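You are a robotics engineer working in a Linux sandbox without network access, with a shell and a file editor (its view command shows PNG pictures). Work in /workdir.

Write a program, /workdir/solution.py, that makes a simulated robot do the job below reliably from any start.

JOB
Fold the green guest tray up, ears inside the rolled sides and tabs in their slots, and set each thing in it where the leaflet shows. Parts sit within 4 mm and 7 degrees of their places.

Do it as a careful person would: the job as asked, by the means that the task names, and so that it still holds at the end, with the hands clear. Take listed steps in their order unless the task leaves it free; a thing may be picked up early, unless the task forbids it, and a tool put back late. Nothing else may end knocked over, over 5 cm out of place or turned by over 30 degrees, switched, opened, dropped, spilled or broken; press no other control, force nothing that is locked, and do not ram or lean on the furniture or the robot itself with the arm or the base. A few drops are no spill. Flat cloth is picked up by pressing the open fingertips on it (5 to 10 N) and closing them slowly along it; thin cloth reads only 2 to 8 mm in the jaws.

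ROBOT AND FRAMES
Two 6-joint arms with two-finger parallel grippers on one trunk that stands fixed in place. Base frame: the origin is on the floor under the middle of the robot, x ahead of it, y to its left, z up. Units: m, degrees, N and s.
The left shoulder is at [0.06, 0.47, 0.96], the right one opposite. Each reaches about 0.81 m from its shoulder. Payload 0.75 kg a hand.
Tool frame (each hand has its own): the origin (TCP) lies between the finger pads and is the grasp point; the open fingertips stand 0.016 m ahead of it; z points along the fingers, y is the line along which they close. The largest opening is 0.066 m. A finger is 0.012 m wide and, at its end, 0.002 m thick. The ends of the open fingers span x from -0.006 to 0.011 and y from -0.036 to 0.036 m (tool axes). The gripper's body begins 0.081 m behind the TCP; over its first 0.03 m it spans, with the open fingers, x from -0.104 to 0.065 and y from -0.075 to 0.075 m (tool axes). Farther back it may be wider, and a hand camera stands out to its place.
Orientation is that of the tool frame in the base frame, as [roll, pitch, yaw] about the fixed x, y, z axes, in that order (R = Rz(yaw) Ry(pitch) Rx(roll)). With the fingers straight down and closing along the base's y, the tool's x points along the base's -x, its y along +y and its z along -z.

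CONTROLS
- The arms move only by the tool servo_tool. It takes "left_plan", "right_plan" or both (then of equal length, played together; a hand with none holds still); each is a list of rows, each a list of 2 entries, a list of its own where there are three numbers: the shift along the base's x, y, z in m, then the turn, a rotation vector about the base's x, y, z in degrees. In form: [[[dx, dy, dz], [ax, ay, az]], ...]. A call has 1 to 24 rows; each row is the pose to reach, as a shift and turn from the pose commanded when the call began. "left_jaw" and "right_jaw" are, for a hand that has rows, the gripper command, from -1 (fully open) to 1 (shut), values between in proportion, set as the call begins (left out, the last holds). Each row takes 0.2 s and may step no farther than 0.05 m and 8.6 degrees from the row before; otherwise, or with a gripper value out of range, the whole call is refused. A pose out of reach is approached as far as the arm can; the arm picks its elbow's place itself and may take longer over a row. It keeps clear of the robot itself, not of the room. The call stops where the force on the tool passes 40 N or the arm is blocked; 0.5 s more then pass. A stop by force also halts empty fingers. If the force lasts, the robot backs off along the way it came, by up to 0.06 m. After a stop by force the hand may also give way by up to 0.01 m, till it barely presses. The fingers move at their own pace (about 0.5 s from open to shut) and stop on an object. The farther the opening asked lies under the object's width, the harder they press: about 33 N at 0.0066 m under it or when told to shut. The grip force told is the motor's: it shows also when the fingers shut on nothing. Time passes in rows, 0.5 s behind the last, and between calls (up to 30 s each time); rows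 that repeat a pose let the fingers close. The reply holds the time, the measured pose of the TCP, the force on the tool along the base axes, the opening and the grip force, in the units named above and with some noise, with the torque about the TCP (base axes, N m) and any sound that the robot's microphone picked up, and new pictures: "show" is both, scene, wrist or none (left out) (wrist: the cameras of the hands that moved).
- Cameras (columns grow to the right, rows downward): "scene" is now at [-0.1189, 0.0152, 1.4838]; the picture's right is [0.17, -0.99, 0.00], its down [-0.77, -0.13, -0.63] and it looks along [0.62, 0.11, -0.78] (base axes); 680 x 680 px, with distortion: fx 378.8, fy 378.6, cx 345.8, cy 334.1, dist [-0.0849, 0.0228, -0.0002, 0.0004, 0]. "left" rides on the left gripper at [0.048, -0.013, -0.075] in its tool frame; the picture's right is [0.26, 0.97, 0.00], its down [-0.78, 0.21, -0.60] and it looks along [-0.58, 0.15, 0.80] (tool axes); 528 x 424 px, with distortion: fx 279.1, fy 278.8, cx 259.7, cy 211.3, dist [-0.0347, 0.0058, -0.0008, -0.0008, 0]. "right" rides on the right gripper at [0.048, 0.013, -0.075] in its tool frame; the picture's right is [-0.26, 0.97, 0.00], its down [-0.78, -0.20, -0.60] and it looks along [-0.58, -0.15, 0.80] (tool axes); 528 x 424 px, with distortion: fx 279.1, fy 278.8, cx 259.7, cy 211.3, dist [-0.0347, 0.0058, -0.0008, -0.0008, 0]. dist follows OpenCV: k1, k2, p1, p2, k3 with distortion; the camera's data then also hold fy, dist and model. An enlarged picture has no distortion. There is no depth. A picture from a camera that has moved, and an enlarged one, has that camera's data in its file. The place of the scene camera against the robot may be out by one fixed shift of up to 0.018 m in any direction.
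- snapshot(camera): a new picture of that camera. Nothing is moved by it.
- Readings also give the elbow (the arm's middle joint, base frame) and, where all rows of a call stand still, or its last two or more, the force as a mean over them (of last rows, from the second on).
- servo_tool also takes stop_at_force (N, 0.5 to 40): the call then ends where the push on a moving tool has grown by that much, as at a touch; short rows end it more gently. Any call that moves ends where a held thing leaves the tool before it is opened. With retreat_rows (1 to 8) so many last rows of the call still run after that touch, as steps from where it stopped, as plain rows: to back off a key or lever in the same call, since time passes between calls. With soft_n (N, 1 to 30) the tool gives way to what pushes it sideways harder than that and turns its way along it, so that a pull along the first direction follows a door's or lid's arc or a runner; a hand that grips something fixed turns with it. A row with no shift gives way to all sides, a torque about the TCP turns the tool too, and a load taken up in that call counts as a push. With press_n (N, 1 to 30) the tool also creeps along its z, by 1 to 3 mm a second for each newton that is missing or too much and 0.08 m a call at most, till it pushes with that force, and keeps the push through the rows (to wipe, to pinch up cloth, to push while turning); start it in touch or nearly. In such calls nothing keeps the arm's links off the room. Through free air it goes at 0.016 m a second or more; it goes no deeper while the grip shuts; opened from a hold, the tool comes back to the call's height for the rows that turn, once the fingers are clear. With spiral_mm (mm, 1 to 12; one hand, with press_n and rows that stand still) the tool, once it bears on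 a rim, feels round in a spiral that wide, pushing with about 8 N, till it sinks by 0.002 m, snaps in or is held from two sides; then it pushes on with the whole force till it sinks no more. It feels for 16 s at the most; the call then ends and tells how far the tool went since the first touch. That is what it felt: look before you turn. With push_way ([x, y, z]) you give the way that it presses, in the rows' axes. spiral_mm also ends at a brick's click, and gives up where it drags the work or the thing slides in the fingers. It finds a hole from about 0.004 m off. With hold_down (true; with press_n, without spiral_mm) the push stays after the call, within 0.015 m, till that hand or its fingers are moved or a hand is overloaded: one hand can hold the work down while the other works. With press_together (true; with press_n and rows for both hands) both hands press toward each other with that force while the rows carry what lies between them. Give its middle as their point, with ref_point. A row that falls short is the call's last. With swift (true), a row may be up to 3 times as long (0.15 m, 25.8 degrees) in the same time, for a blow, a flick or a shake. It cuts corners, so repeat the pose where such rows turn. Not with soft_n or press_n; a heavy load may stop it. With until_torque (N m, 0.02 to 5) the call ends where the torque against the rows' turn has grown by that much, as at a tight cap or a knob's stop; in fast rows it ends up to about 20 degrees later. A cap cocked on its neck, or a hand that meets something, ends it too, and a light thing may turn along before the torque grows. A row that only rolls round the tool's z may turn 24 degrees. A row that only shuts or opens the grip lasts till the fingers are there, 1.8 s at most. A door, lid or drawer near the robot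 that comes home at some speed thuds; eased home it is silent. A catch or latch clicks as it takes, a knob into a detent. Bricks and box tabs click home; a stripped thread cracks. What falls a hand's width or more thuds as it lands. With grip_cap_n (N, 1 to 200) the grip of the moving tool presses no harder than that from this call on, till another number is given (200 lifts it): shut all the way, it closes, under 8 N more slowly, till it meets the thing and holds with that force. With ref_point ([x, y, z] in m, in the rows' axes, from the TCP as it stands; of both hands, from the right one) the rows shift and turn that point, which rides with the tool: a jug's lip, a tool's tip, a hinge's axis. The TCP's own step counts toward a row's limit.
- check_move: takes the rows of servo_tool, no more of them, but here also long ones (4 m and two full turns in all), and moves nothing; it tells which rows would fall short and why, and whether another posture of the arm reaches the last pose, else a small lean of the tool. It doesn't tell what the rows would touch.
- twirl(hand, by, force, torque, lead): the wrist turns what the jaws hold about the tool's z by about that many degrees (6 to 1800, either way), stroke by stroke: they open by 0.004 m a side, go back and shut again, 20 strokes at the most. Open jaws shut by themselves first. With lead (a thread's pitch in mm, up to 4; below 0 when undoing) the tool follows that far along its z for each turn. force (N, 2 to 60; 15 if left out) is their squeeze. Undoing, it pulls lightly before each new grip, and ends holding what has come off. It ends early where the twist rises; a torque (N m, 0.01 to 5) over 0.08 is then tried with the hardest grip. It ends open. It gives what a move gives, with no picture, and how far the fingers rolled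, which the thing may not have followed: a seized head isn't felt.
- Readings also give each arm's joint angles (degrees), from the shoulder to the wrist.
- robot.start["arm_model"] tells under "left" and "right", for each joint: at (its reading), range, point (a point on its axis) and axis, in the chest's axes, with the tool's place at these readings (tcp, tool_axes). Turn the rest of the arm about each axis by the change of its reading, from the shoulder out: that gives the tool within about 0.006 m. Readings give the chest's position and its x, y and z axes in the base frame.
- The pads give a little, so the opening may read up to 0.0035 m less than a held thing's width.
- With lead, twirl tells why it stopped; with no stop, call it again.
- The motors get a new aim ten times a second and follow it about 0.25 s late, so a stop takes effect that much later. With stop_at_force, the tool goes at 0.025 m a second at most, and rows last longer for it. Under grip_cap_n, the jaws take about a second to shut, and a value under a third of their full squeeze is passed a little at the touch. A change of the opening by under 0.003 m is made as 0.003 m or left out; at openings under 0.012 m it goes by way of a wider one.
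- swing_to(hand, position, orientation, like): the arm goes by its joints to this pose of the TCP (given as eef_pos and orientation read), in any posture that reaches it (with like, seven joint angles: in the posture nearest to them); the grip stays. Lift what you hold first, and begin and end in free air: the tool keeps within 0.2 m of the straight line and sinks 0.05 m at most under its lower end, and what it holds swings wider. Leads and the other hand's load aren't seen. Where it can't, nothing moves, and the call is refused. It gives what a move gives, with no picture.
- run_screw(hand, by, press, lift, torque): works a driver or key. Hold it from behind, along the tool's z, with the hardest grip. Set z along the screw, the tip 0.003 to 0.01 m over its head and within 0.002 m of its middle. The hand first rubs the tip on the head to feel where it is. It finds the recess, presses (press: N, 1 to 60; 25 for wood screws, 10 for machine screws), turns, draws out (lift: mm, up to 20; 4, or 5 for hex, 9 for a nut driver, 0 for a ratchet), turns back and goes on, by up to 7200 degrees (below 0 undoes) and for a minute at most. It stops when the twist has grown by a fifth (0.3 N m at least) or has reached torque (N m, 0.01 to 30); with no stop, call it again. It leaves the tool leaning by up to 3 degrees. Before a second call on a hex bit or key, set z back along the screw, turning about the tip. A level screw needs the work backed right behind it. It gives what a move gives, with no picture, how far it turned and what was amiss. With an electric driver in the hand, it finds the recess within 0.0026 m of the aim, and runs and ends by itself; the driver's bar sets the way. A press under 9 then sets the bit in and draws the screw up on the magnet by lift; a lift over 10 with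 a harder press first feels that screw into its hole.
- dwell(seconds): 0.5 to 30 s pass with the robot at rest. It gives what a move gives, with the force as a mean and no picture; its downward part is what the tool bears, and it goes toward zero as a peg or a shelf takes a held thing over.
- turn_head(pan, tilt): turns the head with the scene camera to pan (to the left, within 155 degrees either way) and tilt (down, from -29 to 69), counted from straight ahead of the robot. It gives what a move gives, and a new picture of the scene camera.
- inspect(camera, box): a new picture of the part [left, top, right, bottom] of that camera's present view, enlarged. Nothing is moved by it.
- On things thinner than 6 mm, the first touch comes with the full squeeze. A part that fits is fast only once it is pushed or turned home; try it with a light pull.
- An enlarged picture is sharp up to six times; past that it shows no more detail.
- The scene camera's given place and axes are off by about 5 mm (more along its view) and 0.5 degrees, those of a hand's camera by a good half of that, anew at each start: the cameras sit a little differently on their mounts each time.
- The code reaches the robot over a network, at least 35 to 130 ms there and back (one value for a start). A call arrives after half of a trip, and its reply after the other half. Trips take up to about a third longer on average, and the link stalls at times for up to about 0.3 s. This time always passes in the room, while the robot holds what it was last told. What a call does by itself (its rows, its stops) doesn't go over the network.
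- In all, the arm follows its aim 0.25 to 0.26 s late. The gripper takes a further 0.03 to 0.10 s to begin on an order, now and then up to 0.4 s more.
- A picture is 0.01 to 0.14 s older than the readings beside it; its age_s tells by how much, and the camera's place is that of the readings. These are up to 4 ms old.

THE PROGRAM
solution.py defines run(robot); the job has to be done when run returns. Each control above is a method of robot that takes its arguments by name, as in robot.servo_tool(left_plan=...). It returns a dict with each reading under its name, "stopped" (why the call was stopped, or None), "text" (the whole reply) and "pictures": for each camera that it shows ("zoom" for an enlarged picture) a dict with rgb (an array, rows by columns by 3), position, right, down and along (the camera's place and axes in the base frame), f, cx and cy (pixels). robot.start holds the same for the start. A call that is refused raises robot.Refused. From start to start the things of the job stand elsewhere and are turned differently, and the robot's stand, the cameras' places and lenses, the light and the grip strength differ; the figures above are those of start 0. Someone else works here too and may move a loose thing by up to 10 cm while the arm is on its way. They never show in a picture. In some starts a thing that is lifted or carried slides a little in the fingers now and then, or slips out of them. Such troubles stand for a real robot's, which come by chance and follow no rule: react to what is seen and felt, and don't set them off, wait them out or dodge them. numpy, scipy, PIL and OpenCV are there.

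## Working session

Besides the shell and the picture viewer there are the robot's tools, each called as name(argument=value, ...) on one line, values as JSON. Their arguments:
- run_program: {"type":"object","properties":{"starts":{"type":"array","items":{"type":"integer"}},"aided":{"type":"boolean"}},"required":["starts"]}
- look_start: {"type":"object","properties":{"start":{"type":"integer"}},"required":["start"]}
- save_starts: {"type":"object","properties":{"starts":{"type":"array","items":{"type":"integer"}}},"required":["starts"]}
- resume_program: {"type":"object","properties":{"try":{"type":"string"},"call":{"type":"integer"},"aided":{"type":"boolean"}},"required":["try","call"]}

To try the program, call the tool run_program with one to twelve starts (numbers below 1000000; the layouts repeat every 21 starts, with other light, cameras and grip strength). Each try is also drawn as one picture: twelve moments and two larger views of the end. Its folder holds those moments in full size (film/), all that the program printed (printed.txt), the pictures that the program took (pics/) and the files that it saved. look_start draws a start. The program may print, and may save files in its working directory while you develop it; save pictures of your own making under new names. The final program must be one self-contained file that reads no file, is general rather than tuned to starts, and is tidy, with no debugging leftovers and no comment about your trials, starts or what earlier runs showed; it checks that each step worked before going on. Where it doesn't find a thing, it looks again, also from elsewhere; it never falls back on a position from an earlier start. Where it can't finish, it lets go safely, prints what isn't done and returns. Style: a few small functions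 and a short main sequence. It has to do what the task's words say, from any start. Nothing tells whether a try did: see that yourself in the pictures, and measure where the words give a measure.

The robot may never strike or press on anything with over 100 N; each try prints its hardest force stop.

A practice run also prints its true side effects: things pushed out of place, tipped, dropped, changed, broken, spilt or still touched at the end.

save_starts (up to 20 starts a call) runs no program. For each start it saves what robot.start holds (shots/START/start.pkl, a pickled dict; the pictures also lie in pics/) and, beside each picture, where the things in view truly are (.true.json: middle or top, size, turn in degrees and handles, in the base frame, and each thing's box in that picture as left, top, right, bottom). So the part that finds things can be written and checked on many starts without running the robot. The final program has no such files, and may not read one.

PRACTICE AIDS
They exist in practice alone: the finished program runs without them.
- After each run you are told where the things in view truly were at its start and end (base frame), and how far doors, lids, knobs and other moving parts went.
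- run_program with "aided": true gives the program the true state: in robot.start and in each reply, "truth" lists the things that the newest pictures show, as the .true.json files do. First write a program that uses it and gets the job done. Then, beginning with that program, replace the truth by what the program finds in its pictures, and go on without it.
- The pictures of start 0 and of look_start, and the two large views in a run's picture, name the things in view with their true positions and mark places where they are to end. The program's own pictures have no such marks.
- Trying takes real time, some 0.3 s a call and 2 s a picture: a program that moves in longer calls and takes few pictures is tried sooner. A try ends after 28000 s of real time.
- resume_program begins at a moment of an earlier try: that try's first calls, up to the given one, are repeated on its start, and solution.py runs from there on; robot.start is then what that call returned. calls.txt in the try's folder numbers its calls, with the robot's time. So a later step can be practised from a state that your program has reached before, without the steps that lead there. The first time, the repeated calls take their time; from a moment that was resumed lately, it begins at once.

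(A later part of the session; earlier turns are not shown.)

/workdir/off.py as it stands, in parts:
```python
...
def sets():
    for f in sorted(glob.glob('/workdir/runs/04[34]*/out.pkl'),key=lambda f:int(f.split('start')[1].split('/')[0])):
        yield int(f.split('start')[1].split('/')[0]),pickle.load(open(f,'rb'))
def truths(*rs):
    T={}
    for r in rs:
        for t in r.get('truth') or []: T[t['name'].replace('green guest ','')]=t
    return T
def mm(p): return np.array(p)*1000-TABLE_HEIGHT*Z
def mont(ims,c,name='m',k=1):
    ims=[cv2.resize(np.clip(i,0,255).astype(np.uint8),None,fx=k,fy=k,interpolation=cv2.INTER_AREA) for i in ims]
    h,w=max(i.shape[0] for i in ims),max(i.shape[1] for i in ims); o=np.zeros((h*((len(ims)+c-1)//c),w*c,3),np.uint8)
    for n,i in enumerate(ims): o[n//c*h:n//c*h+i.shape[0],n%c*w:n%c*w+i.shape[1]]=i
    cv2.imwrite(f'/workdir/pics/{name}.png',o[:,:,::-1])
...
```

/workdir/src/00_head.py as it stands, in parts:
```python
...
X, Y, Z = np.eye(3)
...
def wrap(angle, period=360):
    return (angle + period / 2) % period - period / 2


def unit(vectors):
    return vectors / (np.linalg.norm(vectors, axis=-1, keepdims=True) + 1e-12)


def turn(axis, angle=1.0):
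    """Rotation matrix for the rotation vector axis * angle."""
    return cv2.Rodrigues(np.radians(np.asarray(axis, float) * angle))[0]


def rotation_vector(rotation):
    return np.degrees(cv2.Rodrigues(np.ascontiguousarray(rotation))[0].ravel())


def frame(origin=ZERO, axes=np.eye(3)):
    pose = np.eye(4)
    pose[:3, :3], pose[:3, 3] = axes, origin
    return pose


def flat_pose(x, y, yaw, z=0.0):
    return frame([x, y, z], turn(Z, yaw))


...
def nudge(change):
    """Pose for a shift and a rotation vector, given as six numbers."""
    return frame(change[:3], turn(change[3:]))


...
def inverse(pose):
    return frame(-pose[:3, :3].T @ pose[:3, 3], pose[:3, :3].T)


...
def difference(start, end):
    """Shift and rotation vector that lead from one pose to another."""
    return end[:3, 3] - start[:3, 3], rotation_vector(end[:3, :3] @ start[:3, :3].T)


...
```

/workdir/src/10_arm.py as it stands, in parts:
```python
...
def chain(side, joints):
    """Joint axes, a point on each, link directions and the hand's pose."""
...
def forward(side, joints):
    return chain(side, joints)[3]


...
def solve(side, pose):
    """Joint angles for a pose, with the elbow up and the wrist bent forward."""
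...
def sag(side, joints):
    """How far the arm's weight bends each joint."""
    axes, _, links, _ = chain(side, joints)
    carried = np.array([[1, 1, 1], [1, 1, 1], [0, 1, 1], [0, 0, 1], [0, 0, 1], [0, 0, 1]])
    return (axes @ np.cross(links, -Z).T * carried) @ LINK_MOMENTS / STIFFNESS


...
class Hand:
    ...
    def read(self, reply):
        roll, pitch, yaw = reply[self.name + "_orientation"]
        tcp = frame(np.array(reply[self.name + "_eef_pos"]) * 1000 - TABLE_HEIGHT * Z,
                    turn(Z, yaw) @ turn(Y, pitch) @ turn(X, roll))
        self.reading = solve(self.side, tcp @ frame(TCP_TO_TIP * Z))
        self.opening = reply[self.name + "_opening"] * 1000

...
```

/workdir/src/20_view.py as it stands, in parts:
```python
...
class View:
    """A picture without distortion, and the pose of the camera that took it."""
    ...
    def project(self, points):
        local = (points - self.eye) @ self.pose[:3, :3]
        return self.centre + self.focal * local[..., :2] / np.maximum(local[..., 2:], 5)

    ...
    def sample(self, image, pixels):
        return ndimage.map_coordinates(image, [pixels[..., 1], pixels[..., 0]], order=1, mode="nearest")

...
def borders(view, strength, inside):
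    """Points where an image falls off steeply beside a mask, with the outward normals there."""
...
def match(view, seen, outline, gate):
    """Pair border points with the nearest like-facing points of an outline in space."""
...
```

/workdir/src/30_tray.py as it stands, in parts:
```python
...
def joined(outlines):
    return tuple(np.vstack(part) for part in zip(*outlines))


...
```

View /workdir/pics/m.png

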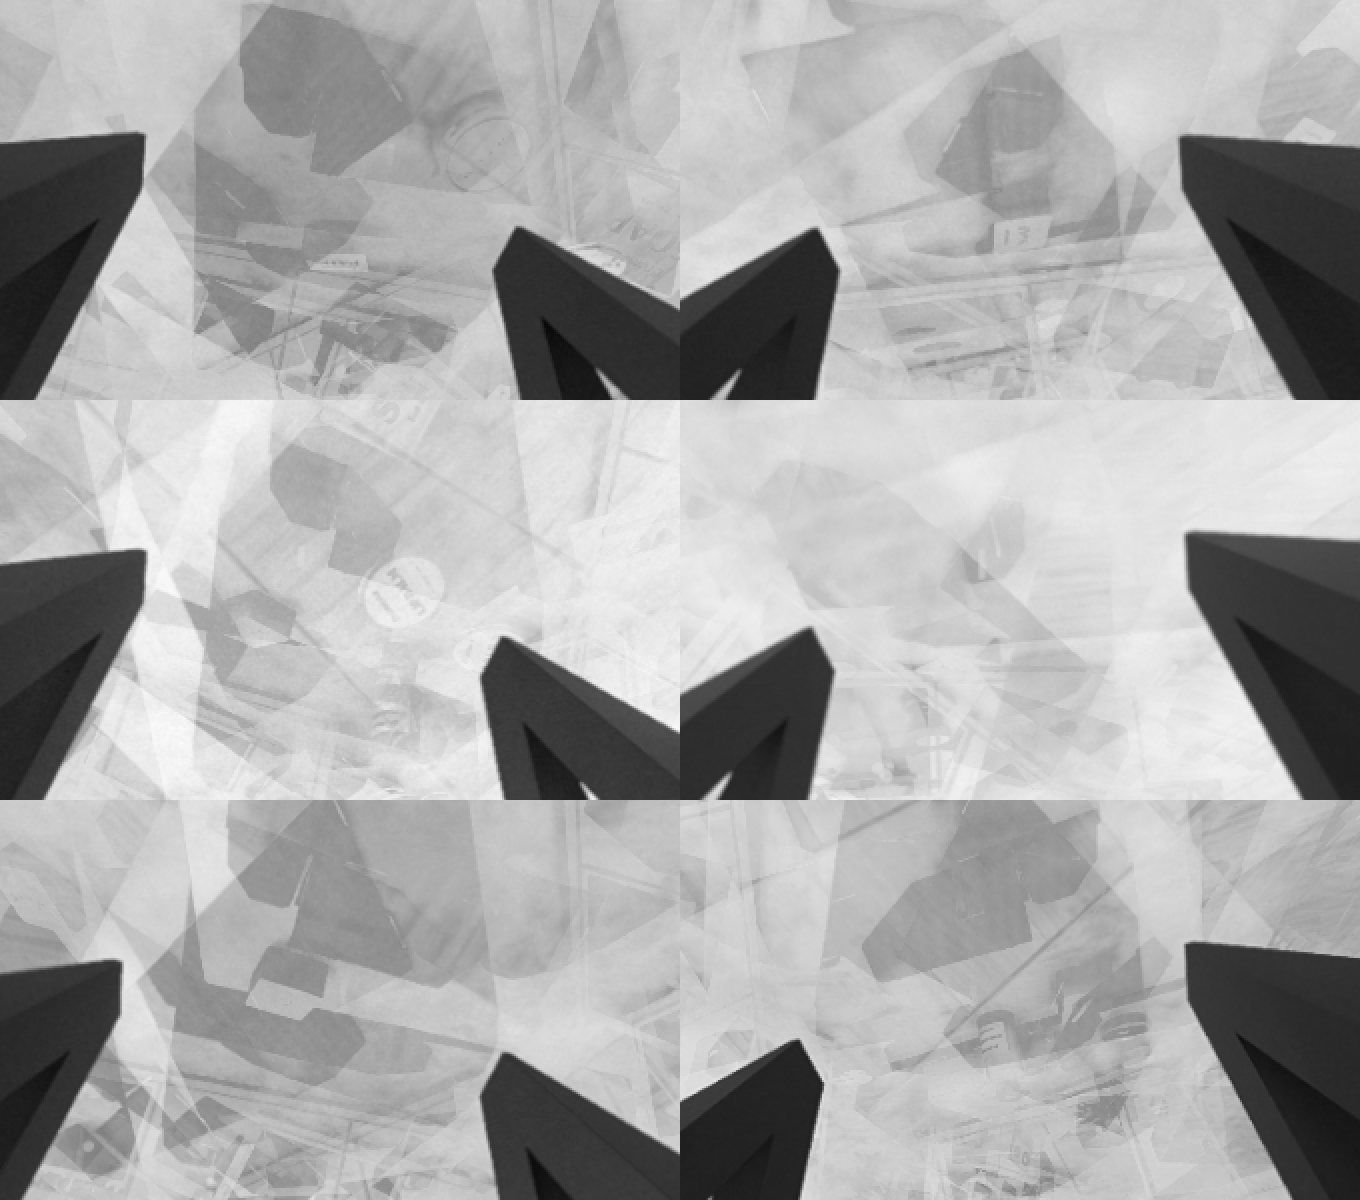

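```bash
cd /workdir && cat > t15.py <<'EOF'
exec(open('off.py').read())
from scipy.sparse import lil_matrix
D=pickle.load(open('rel.pkl','rb')); cal=pickle.load(open('cal.pkl','rb')); S=list(D)
class V(View):
    def __init__(s,l,im): s.focal,s.centre=l['focal'],l['centre']; s.rgb=np.dstack([im]*3).astype(np.float32); s.pose=l['mount']
def fingers(g):
    xa,ya,xb,yb,z,da,dya,db,dyb=g; out=[]
    for sg in (1,-1):
        m=np.array([1,sg,1]); A=np.array([xa,ya,z]); B=np.array([xb,yb,z])
        for p,q,o in ((A+[0,-0.5,0],B,[0,-1,1]),(A,A+[da,dya,-20],[1,0,0.5]),(B,B+[db,dyb,-20],[0,-1,0])):
            t=np.linspace(0.1,0.9,8)[:,None]; out.append(((p+t*(q-p))*m,np.tile(unit(q-p)*m,(8,1)),np.tile(unit(np.array(o,float))*m,(8,1))))
    return joined(out)
g0=np.array([8,35,-3,33,0,6,8,-6,2.]); FS={}
for s in S:
    for k,n in enumerate(('left','right')):
        l=D[s]['L'][10*k]; v=V(l,D[s]['mx'][n]); v.pose=l['mount']@nudge(cal[s][1][k][1]); dark=np.clip(150-v.rgb[...,0],0,100)
        p,nn=borders(v,dark,dark>60); FS[s,k]=(v,(p,nn),l['mount'])
def run(use,gates=(14,7,3,2),x=None,usefing=1,truth=1):
    G=9+6+6+6+3; n=G+27*len(S)
    if x is None:
        x=np.zeros(n); x[:9]=g0
        for i,s in enumerate(S): x[G+27*i+3:G+27*i+27]=np.ravel(cal[s][1])
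    for gate in gates:
        pairs={}
        for i,s in enumerate(S):
            for k in (0,1):
                v,seen,m=FS[s,k]; v.pose=m@nudge(x[G+27*i+9+12*k:][:6]); good,near,ac=match(v,seen,fingers(x[:9]),gate); pairs[s,k]=(near[good],seen[0][good],ac[good])
        def f(x,raw=False):
            o=[];blk=[];R=[];FR=[]; F=fingers(x[:9])[0]
            o.append(np.r_[(x[:9]-g0)/[5,5,5,0.3,0.3,9,9,9,9],x[9:G]/np.r_[[1]*6,[0.5]*6,[0.5]*6,[2]*3]]); blk.append(None)
            for i,s in enumerate(S):
                y=x[G+27*i:][:27]; T=D[s]['T']; c=mm(T['centre']); P=flat_pose(c[0]+y[0],c[1]+y[1],wrap(T['yaw']+90,180)+y[2])
                o.append(y/np.r_[[0.3 if truth else 30]*3,(JOINT_SPREAD+MOUNT_SPREAD)*2]); blk.append(i)
                for l in D[s]['L']:
                    k=int(l['side']<0); off,me=y[3+12*k:][:6],y[9+12*k:][:6]; sg=sag(l['side'],l['q']+off)
                    q=l['q']+off+use[0]*x[9:15]*sg+use[1]*x[15:21]*np.tanh(sg/0.03)+use[2]*x[21:27]*l.get('dir',0)
                    H=forward(l['side'],q)@frame(use[3]*x[27:30]); cam=inverse(P)@H@l['mount']@nudge(me)
                    e=inverse(l['rel'])@cam; e=np.r_[e[:3,3],rotation_vector(e[:3,:3])]; o.append(l['J']@e/0.6); blk.append(i)
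                    tip=l['rel']@inverse(l['mount']@nudge(me)); R.append(np.r_[difference(tip,inverse(P)@H)])
                for k in (0,1):
                    v,seen,m=FS[s,k]; v.pose=m@nudge(y[9+12*k:][:6]); near,px,ac=pairs[s,k]; r=((v.project(F[near])-px)*ac).sum(1); FR.append(r)
                    o.append(usefing*r/gate*0.8); blk.append(i)
            if raw: return o,blk,np.array(R),np.concatenate(FR)
            return np.concatenate(o)
        o,blk,_,_=f(x,True); sp=lil_matrix((sum(map(len,o)),n)); a=0
        for r,b in zip(o,blk):
            sp[a:a+len(r),:G]=1
            if b is not None: sp[a:a+len(r),G+27*b:G+27*b+27]=1
            a+=len(r)
        from scipy.optimize._numdiff import approx_derivative
        for it in range(2):
            r=f(x); J=approx_derivative(f,x,method='2-point',sparsity=sp,abs_step=1e-4,f0=r).toarray(); w=1/np.sqrt(1+r*r/4); x=x-np.linalg.lstsq(J*w[:,None],r*w,rcond=None)[0]
    o,blk,R,FR=f(x,True); Y=x[G:].reshape(-1,27)
    print(use,'cost',round((f(x)**2).sum()),'res',R.std(0),'finger px',FR.std().round(2),'\n   fing',x[:9],'grav',x[9:15],'lash',x[15:21],'dir',x[21:27],'tip',x[27:30])
    H=Y[:,3:].reshape(-1,12); print('   mean',H.mean(0),'\n   std',H.std(0),'blank',Y[:,:3].std(0))
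    return x,R
for s in S:
    for j,l in enumerate(D[s]['L']):
        prev=D[s]['L'][j-1]['q'] if j%10 else solve(l['side'],frame([330,450*l['side'],190],turn(Z,-30*l['side'])@turn(Y,180)))
        l['dir']=np.tanh((l['q']-prev)/0.5)
if __name__=='__main__':
    x,R=run((0,0,0,0)); print(R.reshape(len(S),20,6).mean(0))
    for use in ((1,0,0,0),(1,1,0,0),(1,1,1,0),(1,1,1,1)): x,R=run(use,(2,),x)
    print(R.reshape(len(S),20,6).mean(0)); pickle.dump(x,open('x15.pkl','wb'))
EOF
time python3 t15.py
```

```text
(0, 0, 0, 0) cost 8574 res [0.6  0.7  0.6  0.22 0.2  0.12] finger px 0.39 
   fing [ 7.52 33.98 -2.55 33.43  1.46  3.85  9.72 -6.99  1.87] grav [ 0.  0.  0.  0. -0.  0.] lash [ 0.  0.  0.  0. -0.  0.] dir [ 0. -0.  0. -0. -0. -0.] tip [ 0. -0. -0.]
   mean [-0.1   0.18 -0.1   0.16 -0.05 -0.3  -0.43 -0.11  0.5  -0.07  0.06  0.04] 
   std [1.11 0.26 0.34 2.56 1.64 2.   1.49 2.03 3.04 0.16 0.24 0.25] blank [4.37 3.15 0.41]
[[ 0.37 -0.42  0.27  0.13  0.2   0.02]
 [ 0.06  0.44  0.61  0.03  0.08 -0.02]
 [-0.7   0.25 -0.68 -0.14 -0.19 -0.  ]
 [ 0.1   0.14  1.01  0.02  0.25  0.03]
 [ 0.14 -0.19 -0.02 -0.04 -0.02 -0.06]
 [ 0.98  1.14  0.14 -0.3   0.25 -0.3 ]
 [ 0.29 -0.7   0.27  0.27  0.02  0.05]
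 [ 0.09 -0.02  0.13  0.02  0.13  0.02]
 [ 0.1   0.29  0.08 -0.02  0.02 -0.02]
 [-0.15 -0.16  0.67  0.02  0.16 -0.04]
 [ 0.09  0.53  0.28 -0.19  0.11 -0.05]
 [-0.02 -0.08  0.44 -0.05  0.04 -0.04]
 [-0.49 -0.07 -0.45  0.09 -0.13  0.  ]
 [ 0.12  0.28  0.67 -0.04  0.2   0.  ]
 [-0.14  0.35 -0.3   0.01 -0.04 -0.01]
 [ 0.65 -0.56 -0.2   0.25  0.16  0.21]
 [ 0.25  0.16  0.53 -0.21  0.08 -0.06]
 [-0.25  0.1   0.57 -0.12  0.03 -0.07]
 [-0.06  0.02  0.13 -0.01 -0.01 -0.02]
 [-0.08  0.33  0.77 -0.09  0.18  0.03]]
(1, 0, 0, 0) cost 8869 res [0.59 0.69 0.61 0.21 0.2  0.12] finger px 0.36 
   fing [ 7.42 34.08 -2.64 33.51  1.98  3.87  9.68 -6.96  1.85] grav [0.   0.1  0.06 0.21 0.54 0.  ] lash [ 0. -0.  0. -0. -0. -0.] dir [ 0. -0. -0. -0. -0.  0.] tip [0. 0. 0.]
   mean [-0.1   0.02 -0.07  0.16 -0.06 -0.3  -0.42 -0.3   0.69 -0.08  0.05  0.04] 
   std [1.12 0.26 0.36 2.56 1.64 2.   1.52 2.03 3.02 0.17 0.25 0.24] blank [4.55 3.29 0.43]
(1, 1, 0, 0) cost 8948 res [0.59 0.68 0.62 0.21 0.2  0.12] finger px 0.36 
   fing [ 7.42 34.08 -2.64 33.51  2.04  3.87  9.68 -6.96  1.86] grav [-0.    0.14  0.04  0.23  0.24 -0.  ] lash [-0.   -0.01 -0.04  0.    0.02 -0.  ] dir [-0. -0.  0. -0.  0.  0.] tip [-0.  0. -0.]
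   mean [-0.11 -0.02 -0.01  0.16 -0.07 -0.31 -0.42 -0.34  0.73 -0.08  0.05  0.05] 
   std [1.13 0.27 0.37 2.56 1.63 2.   1.53 2.03 3.02 0.17 0.25 0.24] blank [4.6  3.36 0.44]
(1, 1, 1, 0) cost 8362 res [0.61 0.68 0.61 0.22 0.2  0.12] finger px 0.36 
   fing [ 7.75 33.85 -2.25 33.28  1.3   3.86  9.75 -6.95  1.85] grav [ 0.    0.1  -0.12  0.48  0.5  -0.  ] lash [ 0.    0.05 -0.04 -0.    0.02  0.  ] dir [-0.02 -0.01 -0.    0.01  0.01 -0.03] tip [-0. -0. -0.]
   mean [-0.11  0.02 -0.01  0.16 -0.04 -0.3  -0.41 -0.31  0.62 -0.09  0.05  0.05] 
   std [1.13 0.26 0.36 2.56 1.63 2.   1.46 2.01 3.03 0.17 0.26 0.25] blank [4.64 3.46 0.44]
(1, 1, 1, 1) cost 8283 res [0.61 0.68 0.61 0.22 0.2  0.12] finger px 0.35 
   fing [ 8.21 33.84 -1.78 33.27  0.11  3.87  9.7  -6.93  1.84] grav [-0.    0.1  -0.18  0.59  0.48  0.  ] lash [-0.    0.06 -0.03 -0.01  0.02 -0.  ] dir [-0.02 -0.01 -0.    0.01  0.01 -0.04] tip [-0.43  0.07  1.18]
   mean [-0.11  0.02 -0.    0.16 -0.04 -0.28 -0.41  0.02 -0.57 -0.1   0.05  0.03] 
   std [1.13 0.26 0.36 2.56 1.62 1.99 1.4  2.01 3.04 0.17 0.26 0.25] blank [4.68 3.52 0.44]
[[ 0.29 -0.37  0.25  0.13  0.16  0.03]
 [ 0.02  0.3   0.53  0.01  0.07 -0.  ]
 [-0.52  0.23 -0.66 -0.17 -0.15  0.03]
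 [ 0.07  0.1   0.93  0.02  0.22  0.02]
 [ 0.01 -0.14 -0.24 -0.   -0.07 -0.05]
 [ 1.17  1.16 -0.07 -0.29  0.23 -0.28]
 [ 0.15 -0.75  0.25  0.26 -0.    0.02]
 [-0.01  0.05  0.09  0.03  0.06  0.01]
 [ 0.06  0.11 -0.01 -0.03  0.02 -0.02]
 [-0.15 -0.09  0.66  0.02  0.14  0.01]
 [ 0.05  0.54  0.24 -0.19  0.06 -0.05]
 [-0.16  0.02  0.34 -0.04 -0.   -0.06]
 [-0.38 -0.17 -0.48  0.14 -0.12 -0.03]
 [ 0.06  0.25  0.61 -0.05  0.16  0.  ]
 [-0.34  0.34 -0.48 -0.04 -0.11 -0.02]
 [ 0.71 -0.68 -0.43  0.23  0.13  0.16]
 [ 0.05  0.32  0.45 -0.2   0.03 -0.02]
 [-0.26  0.07  0.5  -0.14 -0.03 -0.05]
 [-0.19  0.14  0.    0.01 -0.03 -0.03]
 [-0.12  0.31  0.73 -0.08  0.16  0.01]]
real	1m17.388s
user	1m20.109s
sys	0m0.368s
```

```bash
cd /workdir && sed -i 's|w=1/np.sqrt(1+r\*r/4); x=|w=1/np.sqrt(1+r*r/4); w[np.abs(J).astype(bool).sum(1)==1]=1; x=|' t15.py && cat > t16.py <<'EOF'
src=open('t15.py').read().split("if __name__")[0]; exec(src)
x,R=run((0,0,0,0)); R=R.reshape(len(S),20,6); print(R.mean(0)); print('per start'); print(np.c_[S,(R-R.mean(0)).std(1)]); pickle.dump(x,open('x15.pkl','wb'))
x2,R2=run((0,0,0,0),(2,2),x,truth=0); R2=R2.reshape(len(S),20,6); print(np.c_[S,(R2-R2.mean(0)).std(1),x2[30:].reshape(-1,27)[:,:3]])
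EOF
time python3 t16.py
```

```text
(0, 0, 0, 0) cost 10290 res [0.84 0.91 0.79 0.22 0.27 0.14] finger px 0.46 
   fing [ 7.76 33.74 -2.35 33.24  0.79  3.93  9.39 -7.    1.88] grav [-0.  0.  0. -0.  0.  0.] lash [ 0. -0.  0. -0.  0.  0.] dir [-0. -0.  0. -0.  0.  0.] tip [-0.  0.  0.]
   mean [-0.06  0.25 -0.19  0.17 -0.05 -0.22 -0.54  0.04  0.49 -0.05  0.09 -0.01] 
   std [1.   0.58 0.71 2.58 1.73 2.   1.46 2.01 3.15 0.16 0.27 0.3 ] blank [0.82 0.67 0.18]
[[ 0.4  -0.34  0.3   0.1   0.21  0.01]
 [ 0.05  0.37  0.75  0.03  0.1  -0.03]
 [-0.8   0.24 -0.58 -0.1  -0.2   0.01]
 [ 0.07  0.13  1.06  0.02  0.24  0.03]
 [ 0.32 -0.16  0.02 -0.06 -0.   -0.07]
 [ 1.07  1.14  0.23 -0.29  0.24 -0.32]
 [ 0.28 -0.68  0.39  0.26  0.05  0.05]
 [ 0.12  0.04  0.17 -0.02  0.13  0.02]
 [ 0.1   0.26  0.22  0.    0.03 -0.03]
 [-0.3  -0.11  0.75  0.01  0.16 -0.04]
 [-0.08  0.43  0.11 -0.14  0.07 -0.04]
 [-0.05 -0.07  0.3  -0.05  0.01 -0.02]
 [-0.61  0.01 -0.46  0.08 -0.18  0.  ]
 [ 0.09  0.2   0.56 -0.    0.16  0.02]
 [-0.27  0.25 -0.57  0.04 -0.07  0.01]
 [ 0.57 -0.61 -0.35  0.26  0.12  0.22]
 [ 0.17  0.12  0.42 -0.18  0.06 -0.04]
 [-0.46 -0.02  0.35 -0.05 -0.01 -0.07]
 [-0.13  0.03  0.02 -0.02 -0.05 -0.01]
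 [-0.21  0.32  0.75 -0.04  0.15  0.06]]
per start
[[ 0.    0.54  1.06  0.8   0.11  0.19  0.11]
 [ 1.    0.55  1.02  0.61  0.21  0.16  0.06]
 [ 6.    0.51  0.29  0.28  0.09  0.14  0.07]
 [ 7.    0.45  0.59  0.28  0.13  0.12  0.07]
 [10.    0.52  1.22  0.6   0.18  0.17  0.16]
 [11.    0.39  0.55  0.33  0.12  0.13  0.08]
 [12.    0.53  0.5   0.52  0.16  0.18  0.09]
 [13.    0.62  0.89  0.75  0.27  0.19  0.11]
 [15.    0.45  0.61  0.38  0.17  0.15  0.07]
 [18.    0.63  0.74  0.6   0.1   0.22  0.08]
 [19.    0.31  0.69  0.53  0.22  0.08  0.11]]
(0, 0, 0, 0) cost 4941 res [0.62 0.71 0.6  0.22 0.2  0.13] finger px 0.36 
   fing [ 7.78 33.76 -2.23 33.19  0.65  3.88  9.64 -6.98  1.87] grav [ 0.  0.  0.  0. -0. -0.] lash [-0. -0.  0. -0.  0. -0.] dir [ 0. -0. -0. -0.  0.  0.] tip [-0. -0.  0.]
   mean [-0.09  0.24 -0.17  0.16 -0.03 -0.29 -0.46  0.01  0.45 -0.07  0.06  0.04] 
   std [1.14 0.26 0.38 2.56 1.62 1.98 1.45 2.01 3.04 0.17 0.23 0.22] blank [4.72 3.7  0.47]
[[ 0.    0.24  0.32  0.35  0.09  0.08  0.07  5.5  -8.17 -0.95]
 [ 1.    0.36  0.73  0.39  0.18  0.11  0.06 -9.96  4.26  0.96]
 [ 6.    0.55  0.23  0.3   0.09  0.17  0.06  0.42 -2.56 -0.06]
 [ 7.    0.43  0.6   0.26  0.12  0.12  0.07  1.35 -0.21 -0.13]
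 [10.    0.32  0.78  0.49  0.2   0.11  0.1  -7.36 -0.12 -0.15]
 [11.    0.4   0.51  0.37  0.12  0.16  0.06  2.31  1.33  0.09]
 [12.    0.49  0.41  0.42  0.13  0.15  0.07 -0.59 -3.42 -0.29]
 [13.    0.55  0.88  0.64  0.29  0.18  0.13 -4.35  2.23  0.43]
 [15.    0.41  0.61  0.4   0.15  0.15  0.08  3.7   3.41 -0.09]
 [18.    0.45  0.29  0.3   0.09  0.12  0.06  4.67 -4.69 -0.53]
 [19.    0.33  0.75  0.32  0.22  0.09  0.12  0.7   3.06 -0.12]]
real	0m51.708s
user	0m53.530s
sys	0m0.340s
```

```bash
cd /workdir && cat > t17.py <<'EOF'
src=open('t15.py').read().split("if __name__")[0]; exec(src)
x=pickle.load(open('x15.pkl','rb')); G=30; F=fingers(x[:9])[0]
x_,R=run((0,0,0,0),(2,),x,truth=0); bias=R.reshape(len(S),20,6).mean(0)
def fwd(side,q,e):
    q=q+e['gain']*(q-[-40*side,35,85,0,50,0])/100+e['grav']*sag(side,q)
    ax,pt,lk,P=chain(side,q); P=P.copy(); P[:3,3]+=lk.T@e['link']; sh=pt[0]
    return frame(sh+e['base'],turn(np.r_[e['tilt'],0]))@frame(-sh)@P@nudge(np.r_[e['tool'],e['toolr'],0])
SZ=dict(gain=(6,1),grav=(6,0.5),link=(3,3),base=(3,5),tilt=(2,0.5),tool=(3,3),toolr=(2,1))
for use in ([],['gain'],['grav'],['link'],['base'],['tilt'],['tool'],['toolr'],['base','tilt']):
    tot=0; RR=[]; E=[]
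    for i,s in enumerate(S):
        T=D[s]['T']; c=mm(T['centre']); y0=x[G+27*i:][:27]; sp=np.concatenate([[SZ[u][1]]*SZ[u][0] for u in use]+[[]]); ne=len(sp)
        pairs=[]
        for k in (0,1):
            v,seen,m=FS[s,k]; v.pose=m@nudge(y0[9+12*k:][:6]); good,near,ac=match(v,seen,fingers(x[:9]),2); pairs.append((near[good],seen[0][good],ac[good]))
        def f(y,raw=False):
            P=flat_pose(c[0]+y[0],c[1]+y[1],wrap(T['yaw']+90,180)+y[2]); o=[y/np.r_[[0.4]*3,(JOINT_SPREAD+MOUNT_SPREAD)*2,sp,sp]]; R=[]
            for j,l in enumerate(D[s]['L']):
                k=int(l['side']<0); off,me=y[3+12*k:][:6],y[9+12*k:][:6]; e={u:np.zeros(n) for u,(n,_) in SZ.items()}; a=27+k*ne
                for u in use: e[u]=y[a:a+SZ[u][0]]; a+=SZ[u][0]
                H=fwd(l['side'],l['q']+off,e); cam=inverse(P)@H@l['mount']@nudge(me)
                d=inverse(l['rel'])@cam; o.append(l['J']@np.r_[d[:3,3],rotation_vector(d[:3,:3])]/0.6)
                R.append(np.r_[difference(l['rel']@inverse(l['mount']@nudge(me)),inverse(P)@H)]-bias[j])
            for k in (0,1):
                v,seen,m=FS[s,k]; v.pose=m@nudge(y[9+12*k:][:6]); near,px,ac=pairs[k]; o.append(((v.project(F[near])-px)*ac).sum(1)*0.4)
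            return np.array(R) if raw else np.concatenate(o)
        r=least_squares(f,np.r_[y0,np.zeros(2*ne)],max_nfev=3,method='trf'); tot+=2*r.cost; RR.append(f(r.x,True)); E.append(r.x[27:].reshape(2,ne))
    print(use,round(tot),np.vstack(RR).std(0),'mean',np.vstack(E).mean(0),'std',np.vstack(E).std(0),flush=True)
    if use==['base']: print(np.c_[S,np.reshape(E,(len(S),-1))])
EOF
time python3 t17.py
```

```text
(0, 0, 0, 0) cost 5039 res [0.61 0.72 0.6  0.22 0.2  0.13] finger px 0.37 
   fing [ 7.78 33.75 -2.27 33.21  0.7   3.89  9.6  -7.01  1.88] grav [ 0. -0. -0. -0. -0. -0.] lash [ 0.  0.  0.  0.  0. -0.] dir [ 0. -0. -0. -0.  0. -0.] tip [ 0. -0.  0.]
   mean [-0.08  0.22 -0.15  0.16 -0.05 -0.27 -0.49 -0.    0.49 -0.06  0.07  0.03] 
   std [1.12 0.25 0.34 2.57 1.63 1.98 1.45 2.01 3.06 0.17 0.23 0.23] blank [4.28 3.26 0.42]
[] 5396 [0.52 0.57 0.47 0.17 0.2  0.1 ] mean [] std []
['gain'] 3323 [0.5  0.56 0.51 0.17 0.2  0.1 ] mean [-0.6  -0.45 -0.29 -0.02 -0.18 -0.03] std [0.75 0.58 0.45 0.25 0.3  0.08]
['grav'] 4823 [0.51 0.55 0.49 0.17 0.2  0.09] mean [ 0.    0.03  0.12  0.1   0.04 -0.  ] std [0.   0.18 0.6  0.35 0.58 0.  ]
['link'] 4122 [0.55 0.57 0.53 0.15 0.22 0.09] mean [-0.01 -0.3  -0.13] std [2.51 1.14 0.81]
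['base'] 3005 [0.47 0.47 0.49 0.14 0.2  0.08] mean [0.39 0.16 0.34] std [4.99 2.43 1.57]
[[ 0.   -9.83  0.27 -0.79  1.04  4.29  1.31]
 [ 1.   11.98 -0.4   1.1   2.6   2.4   0.2 ]
 [ 6.   -1.6   0.24  0.22 -0.25  2.06  1.68]
 [ 7.   -1.38 -0.02  1.72  0.46  0.55 -0.69]
 [10.    7.52  0.11 -1.61  8.19 -0.82  1.36]
 [11.    0.24 -3.54 -0.29 -1.84  2.05 -3.08]
 [12.   -1.57 -1.28  1.43  3.3   3.71 -1.24]
 [13.    6.56 -4.71  0.48  1.26  3.25  1.53]
 [15.   -3.61 -0.31  3.68 -3.07 -3.23 -1.85]
 [18.   -9.25  1.51  2.69 -2.39  2.72  0.07]
 [19.    0.68 -1.85  0.8  -0.39 -3.49 -1.27]]
['tilt'] 3866 [0.48 0.53 0.49 0.15 0.19 0.09] mean [ 0.04 -0.46] std [0.41 0.51]
['tool'] 4237 [0.46 0.48 0.46 0.13 0.18 0.08] mean [ 0.1   0.09 -0.21] std [0.6  0.64 0.98]
['toolr'] 5214 [0.51 0.56 0.46 0.17 0.19 0.09] mean [-0.05 -0.08] std [0.37 0.71]
['base', 'tilt'] 2195 [0.36 0.44 0.43 0.13 0.14 0.07] mean [-0.06  0.23 -0.62  0.02 -0.47] std [5.05 2.25 1.44 0.37 0.37]
real	1m23.097s
user	1m40.360s
sys	0m0.228s
```

```bash
cd /workdir && cat > t18.py <<'EOF'
exec(open('off.py').read())
cal=pickle.load(open('cal.pkl','rb')); ims=[]
for s,d in sets():
    T=truths(d['start'],d['scene'],*d['zooms'],*[h[2] for h in d['hand']])
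    if s in (6,):
        for k,t in T.items():
            if 'now' not in t: print(k,{a:b for a,b in t.items() if a not in('name','box')})
    # scene camera in the true frame
    c=mm(T['tray']['centre']); P=flat_pose(c[0],c[1],wrap(T['tray']['yaw']+90,180)); v=View(d['zooms'][1]['pictures']['zoom'],P@inverse(cal[s][2])@cal[s][0])
    e=mm(T['small trim ring']['centre'])[0]-72
    xs=np.arange(e+20,e-50,-0.5); ys=np.arange(c[1]+150,c[1]-150,-2.)
    G=np.stack(np.broadcast_arrays(xs[:,None],ys[None],0),-1); im=np.dstack([v.sample(v.rgb[...,k],v.project(G)) for k in range(3)]); im[40,::4]=(255,0,0); ims.append(im)
    print(s,e,'leaflet',T.get('guest tray leaflet',{}).get('centre'),T.get('guest tray leaflet',{}).get('yaw'),'ring',T['small trim ring']['centre'],np.round(np.median(im.mean(2),1)[20:130:4]).astype(int))
mont(ims,6,k=1.5)
EOF
python3 t18.py
```

```text
0 350.0 leaflet [0.684, 0.083, 0.888] -92.0 ring [0.422, 0.419, 0.754] [212 212 212 213 214 158 112 118 114 117  88  74  76  74  73  71  67  61  58  56  65  67  74  82  88  93  95  96]
1 350.0 leaflet [0.683, 0.119, 0.888] -88.0 ring [0.422, 0.469, 0.754] [214 214 214 217 213 143 129 132 131 130  90  80  80  80  77  77  74  68  62  58  55  60  66  74  83  88  92  95]
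tray {'centre': [0.401, -0.031, 0.741], 'size': [0.211, 0.112, 0.002], 'yaw': -100.0, 'tilt': 0, 'foot_top_z': [0.74, 0.742]}
mouthwash {'centre': [0.418, -0.287, 0.776], 'size': [0.031, 0.031, 0.072], 'yaw': 80.0, 'tilt': 0, 'foot_top_z': [0.74, 0.812]}
hand lotion {'centre': [0.544, 0.204, 0.776], 'size': [0.031, 0.031, 0.072], 'yaw': 80.0, 'tilt': 0, 'foot_top_z': [0.74, 0.812]}
guest soap {'centre': [0.332, 0.22, 0.751], 'size': [0.054, 0.038, 0.022], 'yaw': -89.0, 'tilt': 0, 'foot_top_z': [0.74, 0.762]}
cotton pad box {'centre': [0.313, -0.269, 0.752], 'size': [0.05, 0.042, 0.024], 'yaw': 47.0, 'tilt': 0, 'foot_top_z': [0.74, 0.764]}
lip balm tin {'centre': [0.272, 0.233, 0.75], 'size': [0.043, 0.043, 0.02], 'yaw': 176.0, 'tilt': 0, 'foot_top_z': [0.74, 0.76]}
guest tray leaflet {'centre': [0.592, -0.045, 0.888], 'size': [0.42, 0.115, 0.296], 'yaw': -90.0, 'tilt': 0, 'foot_top_z': [0.74, 1.036]}
large flush button {'centre': [0.322, 0.465, 0.761], 'size': [0.046, 0.046, 0.024], 'yaw': -90.0, 'tilt': 0, 'foot_top_z': [0.749, 0.773]}
small flush button {'centre': [0.322, 0.392, 0.761], 'size': [0.034, 0.034, 0.024], 'yaw': -90.0, 'tilt': 0, 'foot_top_z': [0.749, 0.773]}
cover plate {'centre': [0.446, 0.381, 0.767], 'size': [0.196, 0.13, 0.037], 'yaw': -90.0, 'tilt': 0, 'foot_top_z': [0.749, 0.786]}
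small trim ring {'centre': [0.322, 0.319, 0.754], 'size': [0.046, 0.046, 0.011], 'yaw': -90.0, 'tilt': 0, 'foot_top_z': [0.749, 0.76]}
back plate {'centre': [0.422, 0.615, 0.769], 'size': [0.188, 0.122, 0.041], 'yaw': -90.0, 'tilt': 0, 'foot_top_z': [0.749, 0.79]}
flush plate leaflet {'centre': [0.584, 0.545, 0.897], 'size': [0.42, 0.115, 0.296], 'yaw': -90.0, 'tilt': 0, 'foot_top_z': [0.749, 1.045]}
flush plate board {'centre': [0.452, 0.605, 0.749], 'size': [0.66, 0.38, 0.019], 'yaw': -90.0, 'tilt': 0, 'foot_top_z': [0.74, 0.759]}
6 250.0 leaflet [0.592, -0.045, 0.888] -90.0 ring [0.322, 0.319, 0.754] [190 189 187 189 183 124 105 104 102  83  70  71  71  71  71  71  71  71  68  59  60  60  60  60  60  60  60  60]
7 350.0 leaflet [0.677, -0.1, 0.888] -92.0 ring [0.422, 0.269, 0.754] [135 138 152 212 230 134 135 142 138 140 118  91  96  93  86  80  75  73  78  85  91 104 112 116 122 127 129 133]
10 350.0 leaflet [0.687, 0.015, 0.888] -90.0 ring [0.422, 0.369, 0.754] [208 209 209 212 213 165 127 129 128 131 107  83  84  85  85  84  83  81  77  72  65  62  69  75  80  90  97 105]
11 250.0 leaflet [0.577, 0.096, 0.888] -88.0 ring [0.322, 0.469, 0.754] [224 224 223 223 223 140 114 112 108 119 125 123 124 125 124 124 124 124 125 101  76  79  79  79  80  80  80  81]
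12 350.0 leaflet [0.688, 0.043, 0.888] -90.0 ring [0.422, 0.369, 0.754] [236 236 234 240 237 160 127 131 129 136  94  68  72  71  71  73  73  72  70  69  66  61  55  54  46  48  54  62]
13 300.0 leaflet [0.621, 0.02, 0.888] -88.0 ring [0.372, 0.419, 0.754] [202 202 201 204 202 151 128 126 127 103  71  74  75  77  79  80  82  83  83  84  84  85  85  85  86  86  86  86]
15 300.0 leaflet [0.635, -0.031, 0.888] -92.0 ring [0.372, 0.319, 0.754] [196 196 196 199 195 123 107 109 110 101  87  92  96  99 101 103 105 107 108 108 108 108 108 109 109 109 109 109]
18 350.0 leaflet [0.679, -0.028, 0.888] -87.0 ring [0.422, 0.319, 0.754] [195 195 195 197 204 163 120 123 124 127 104  49  54  55  54  54  53  51  50  47  42  40  36  39  42  49  55  59]
19 300.0 leaflet [0.632, -0.089, 0.888] -91.0 ring [0.372, 0.269, 0.754] [239 239 238 239 242 193 165 165 166 159 105  94  92  96  98  96 101 103 105 104 105 105 105 105 104 104 104 105]
```

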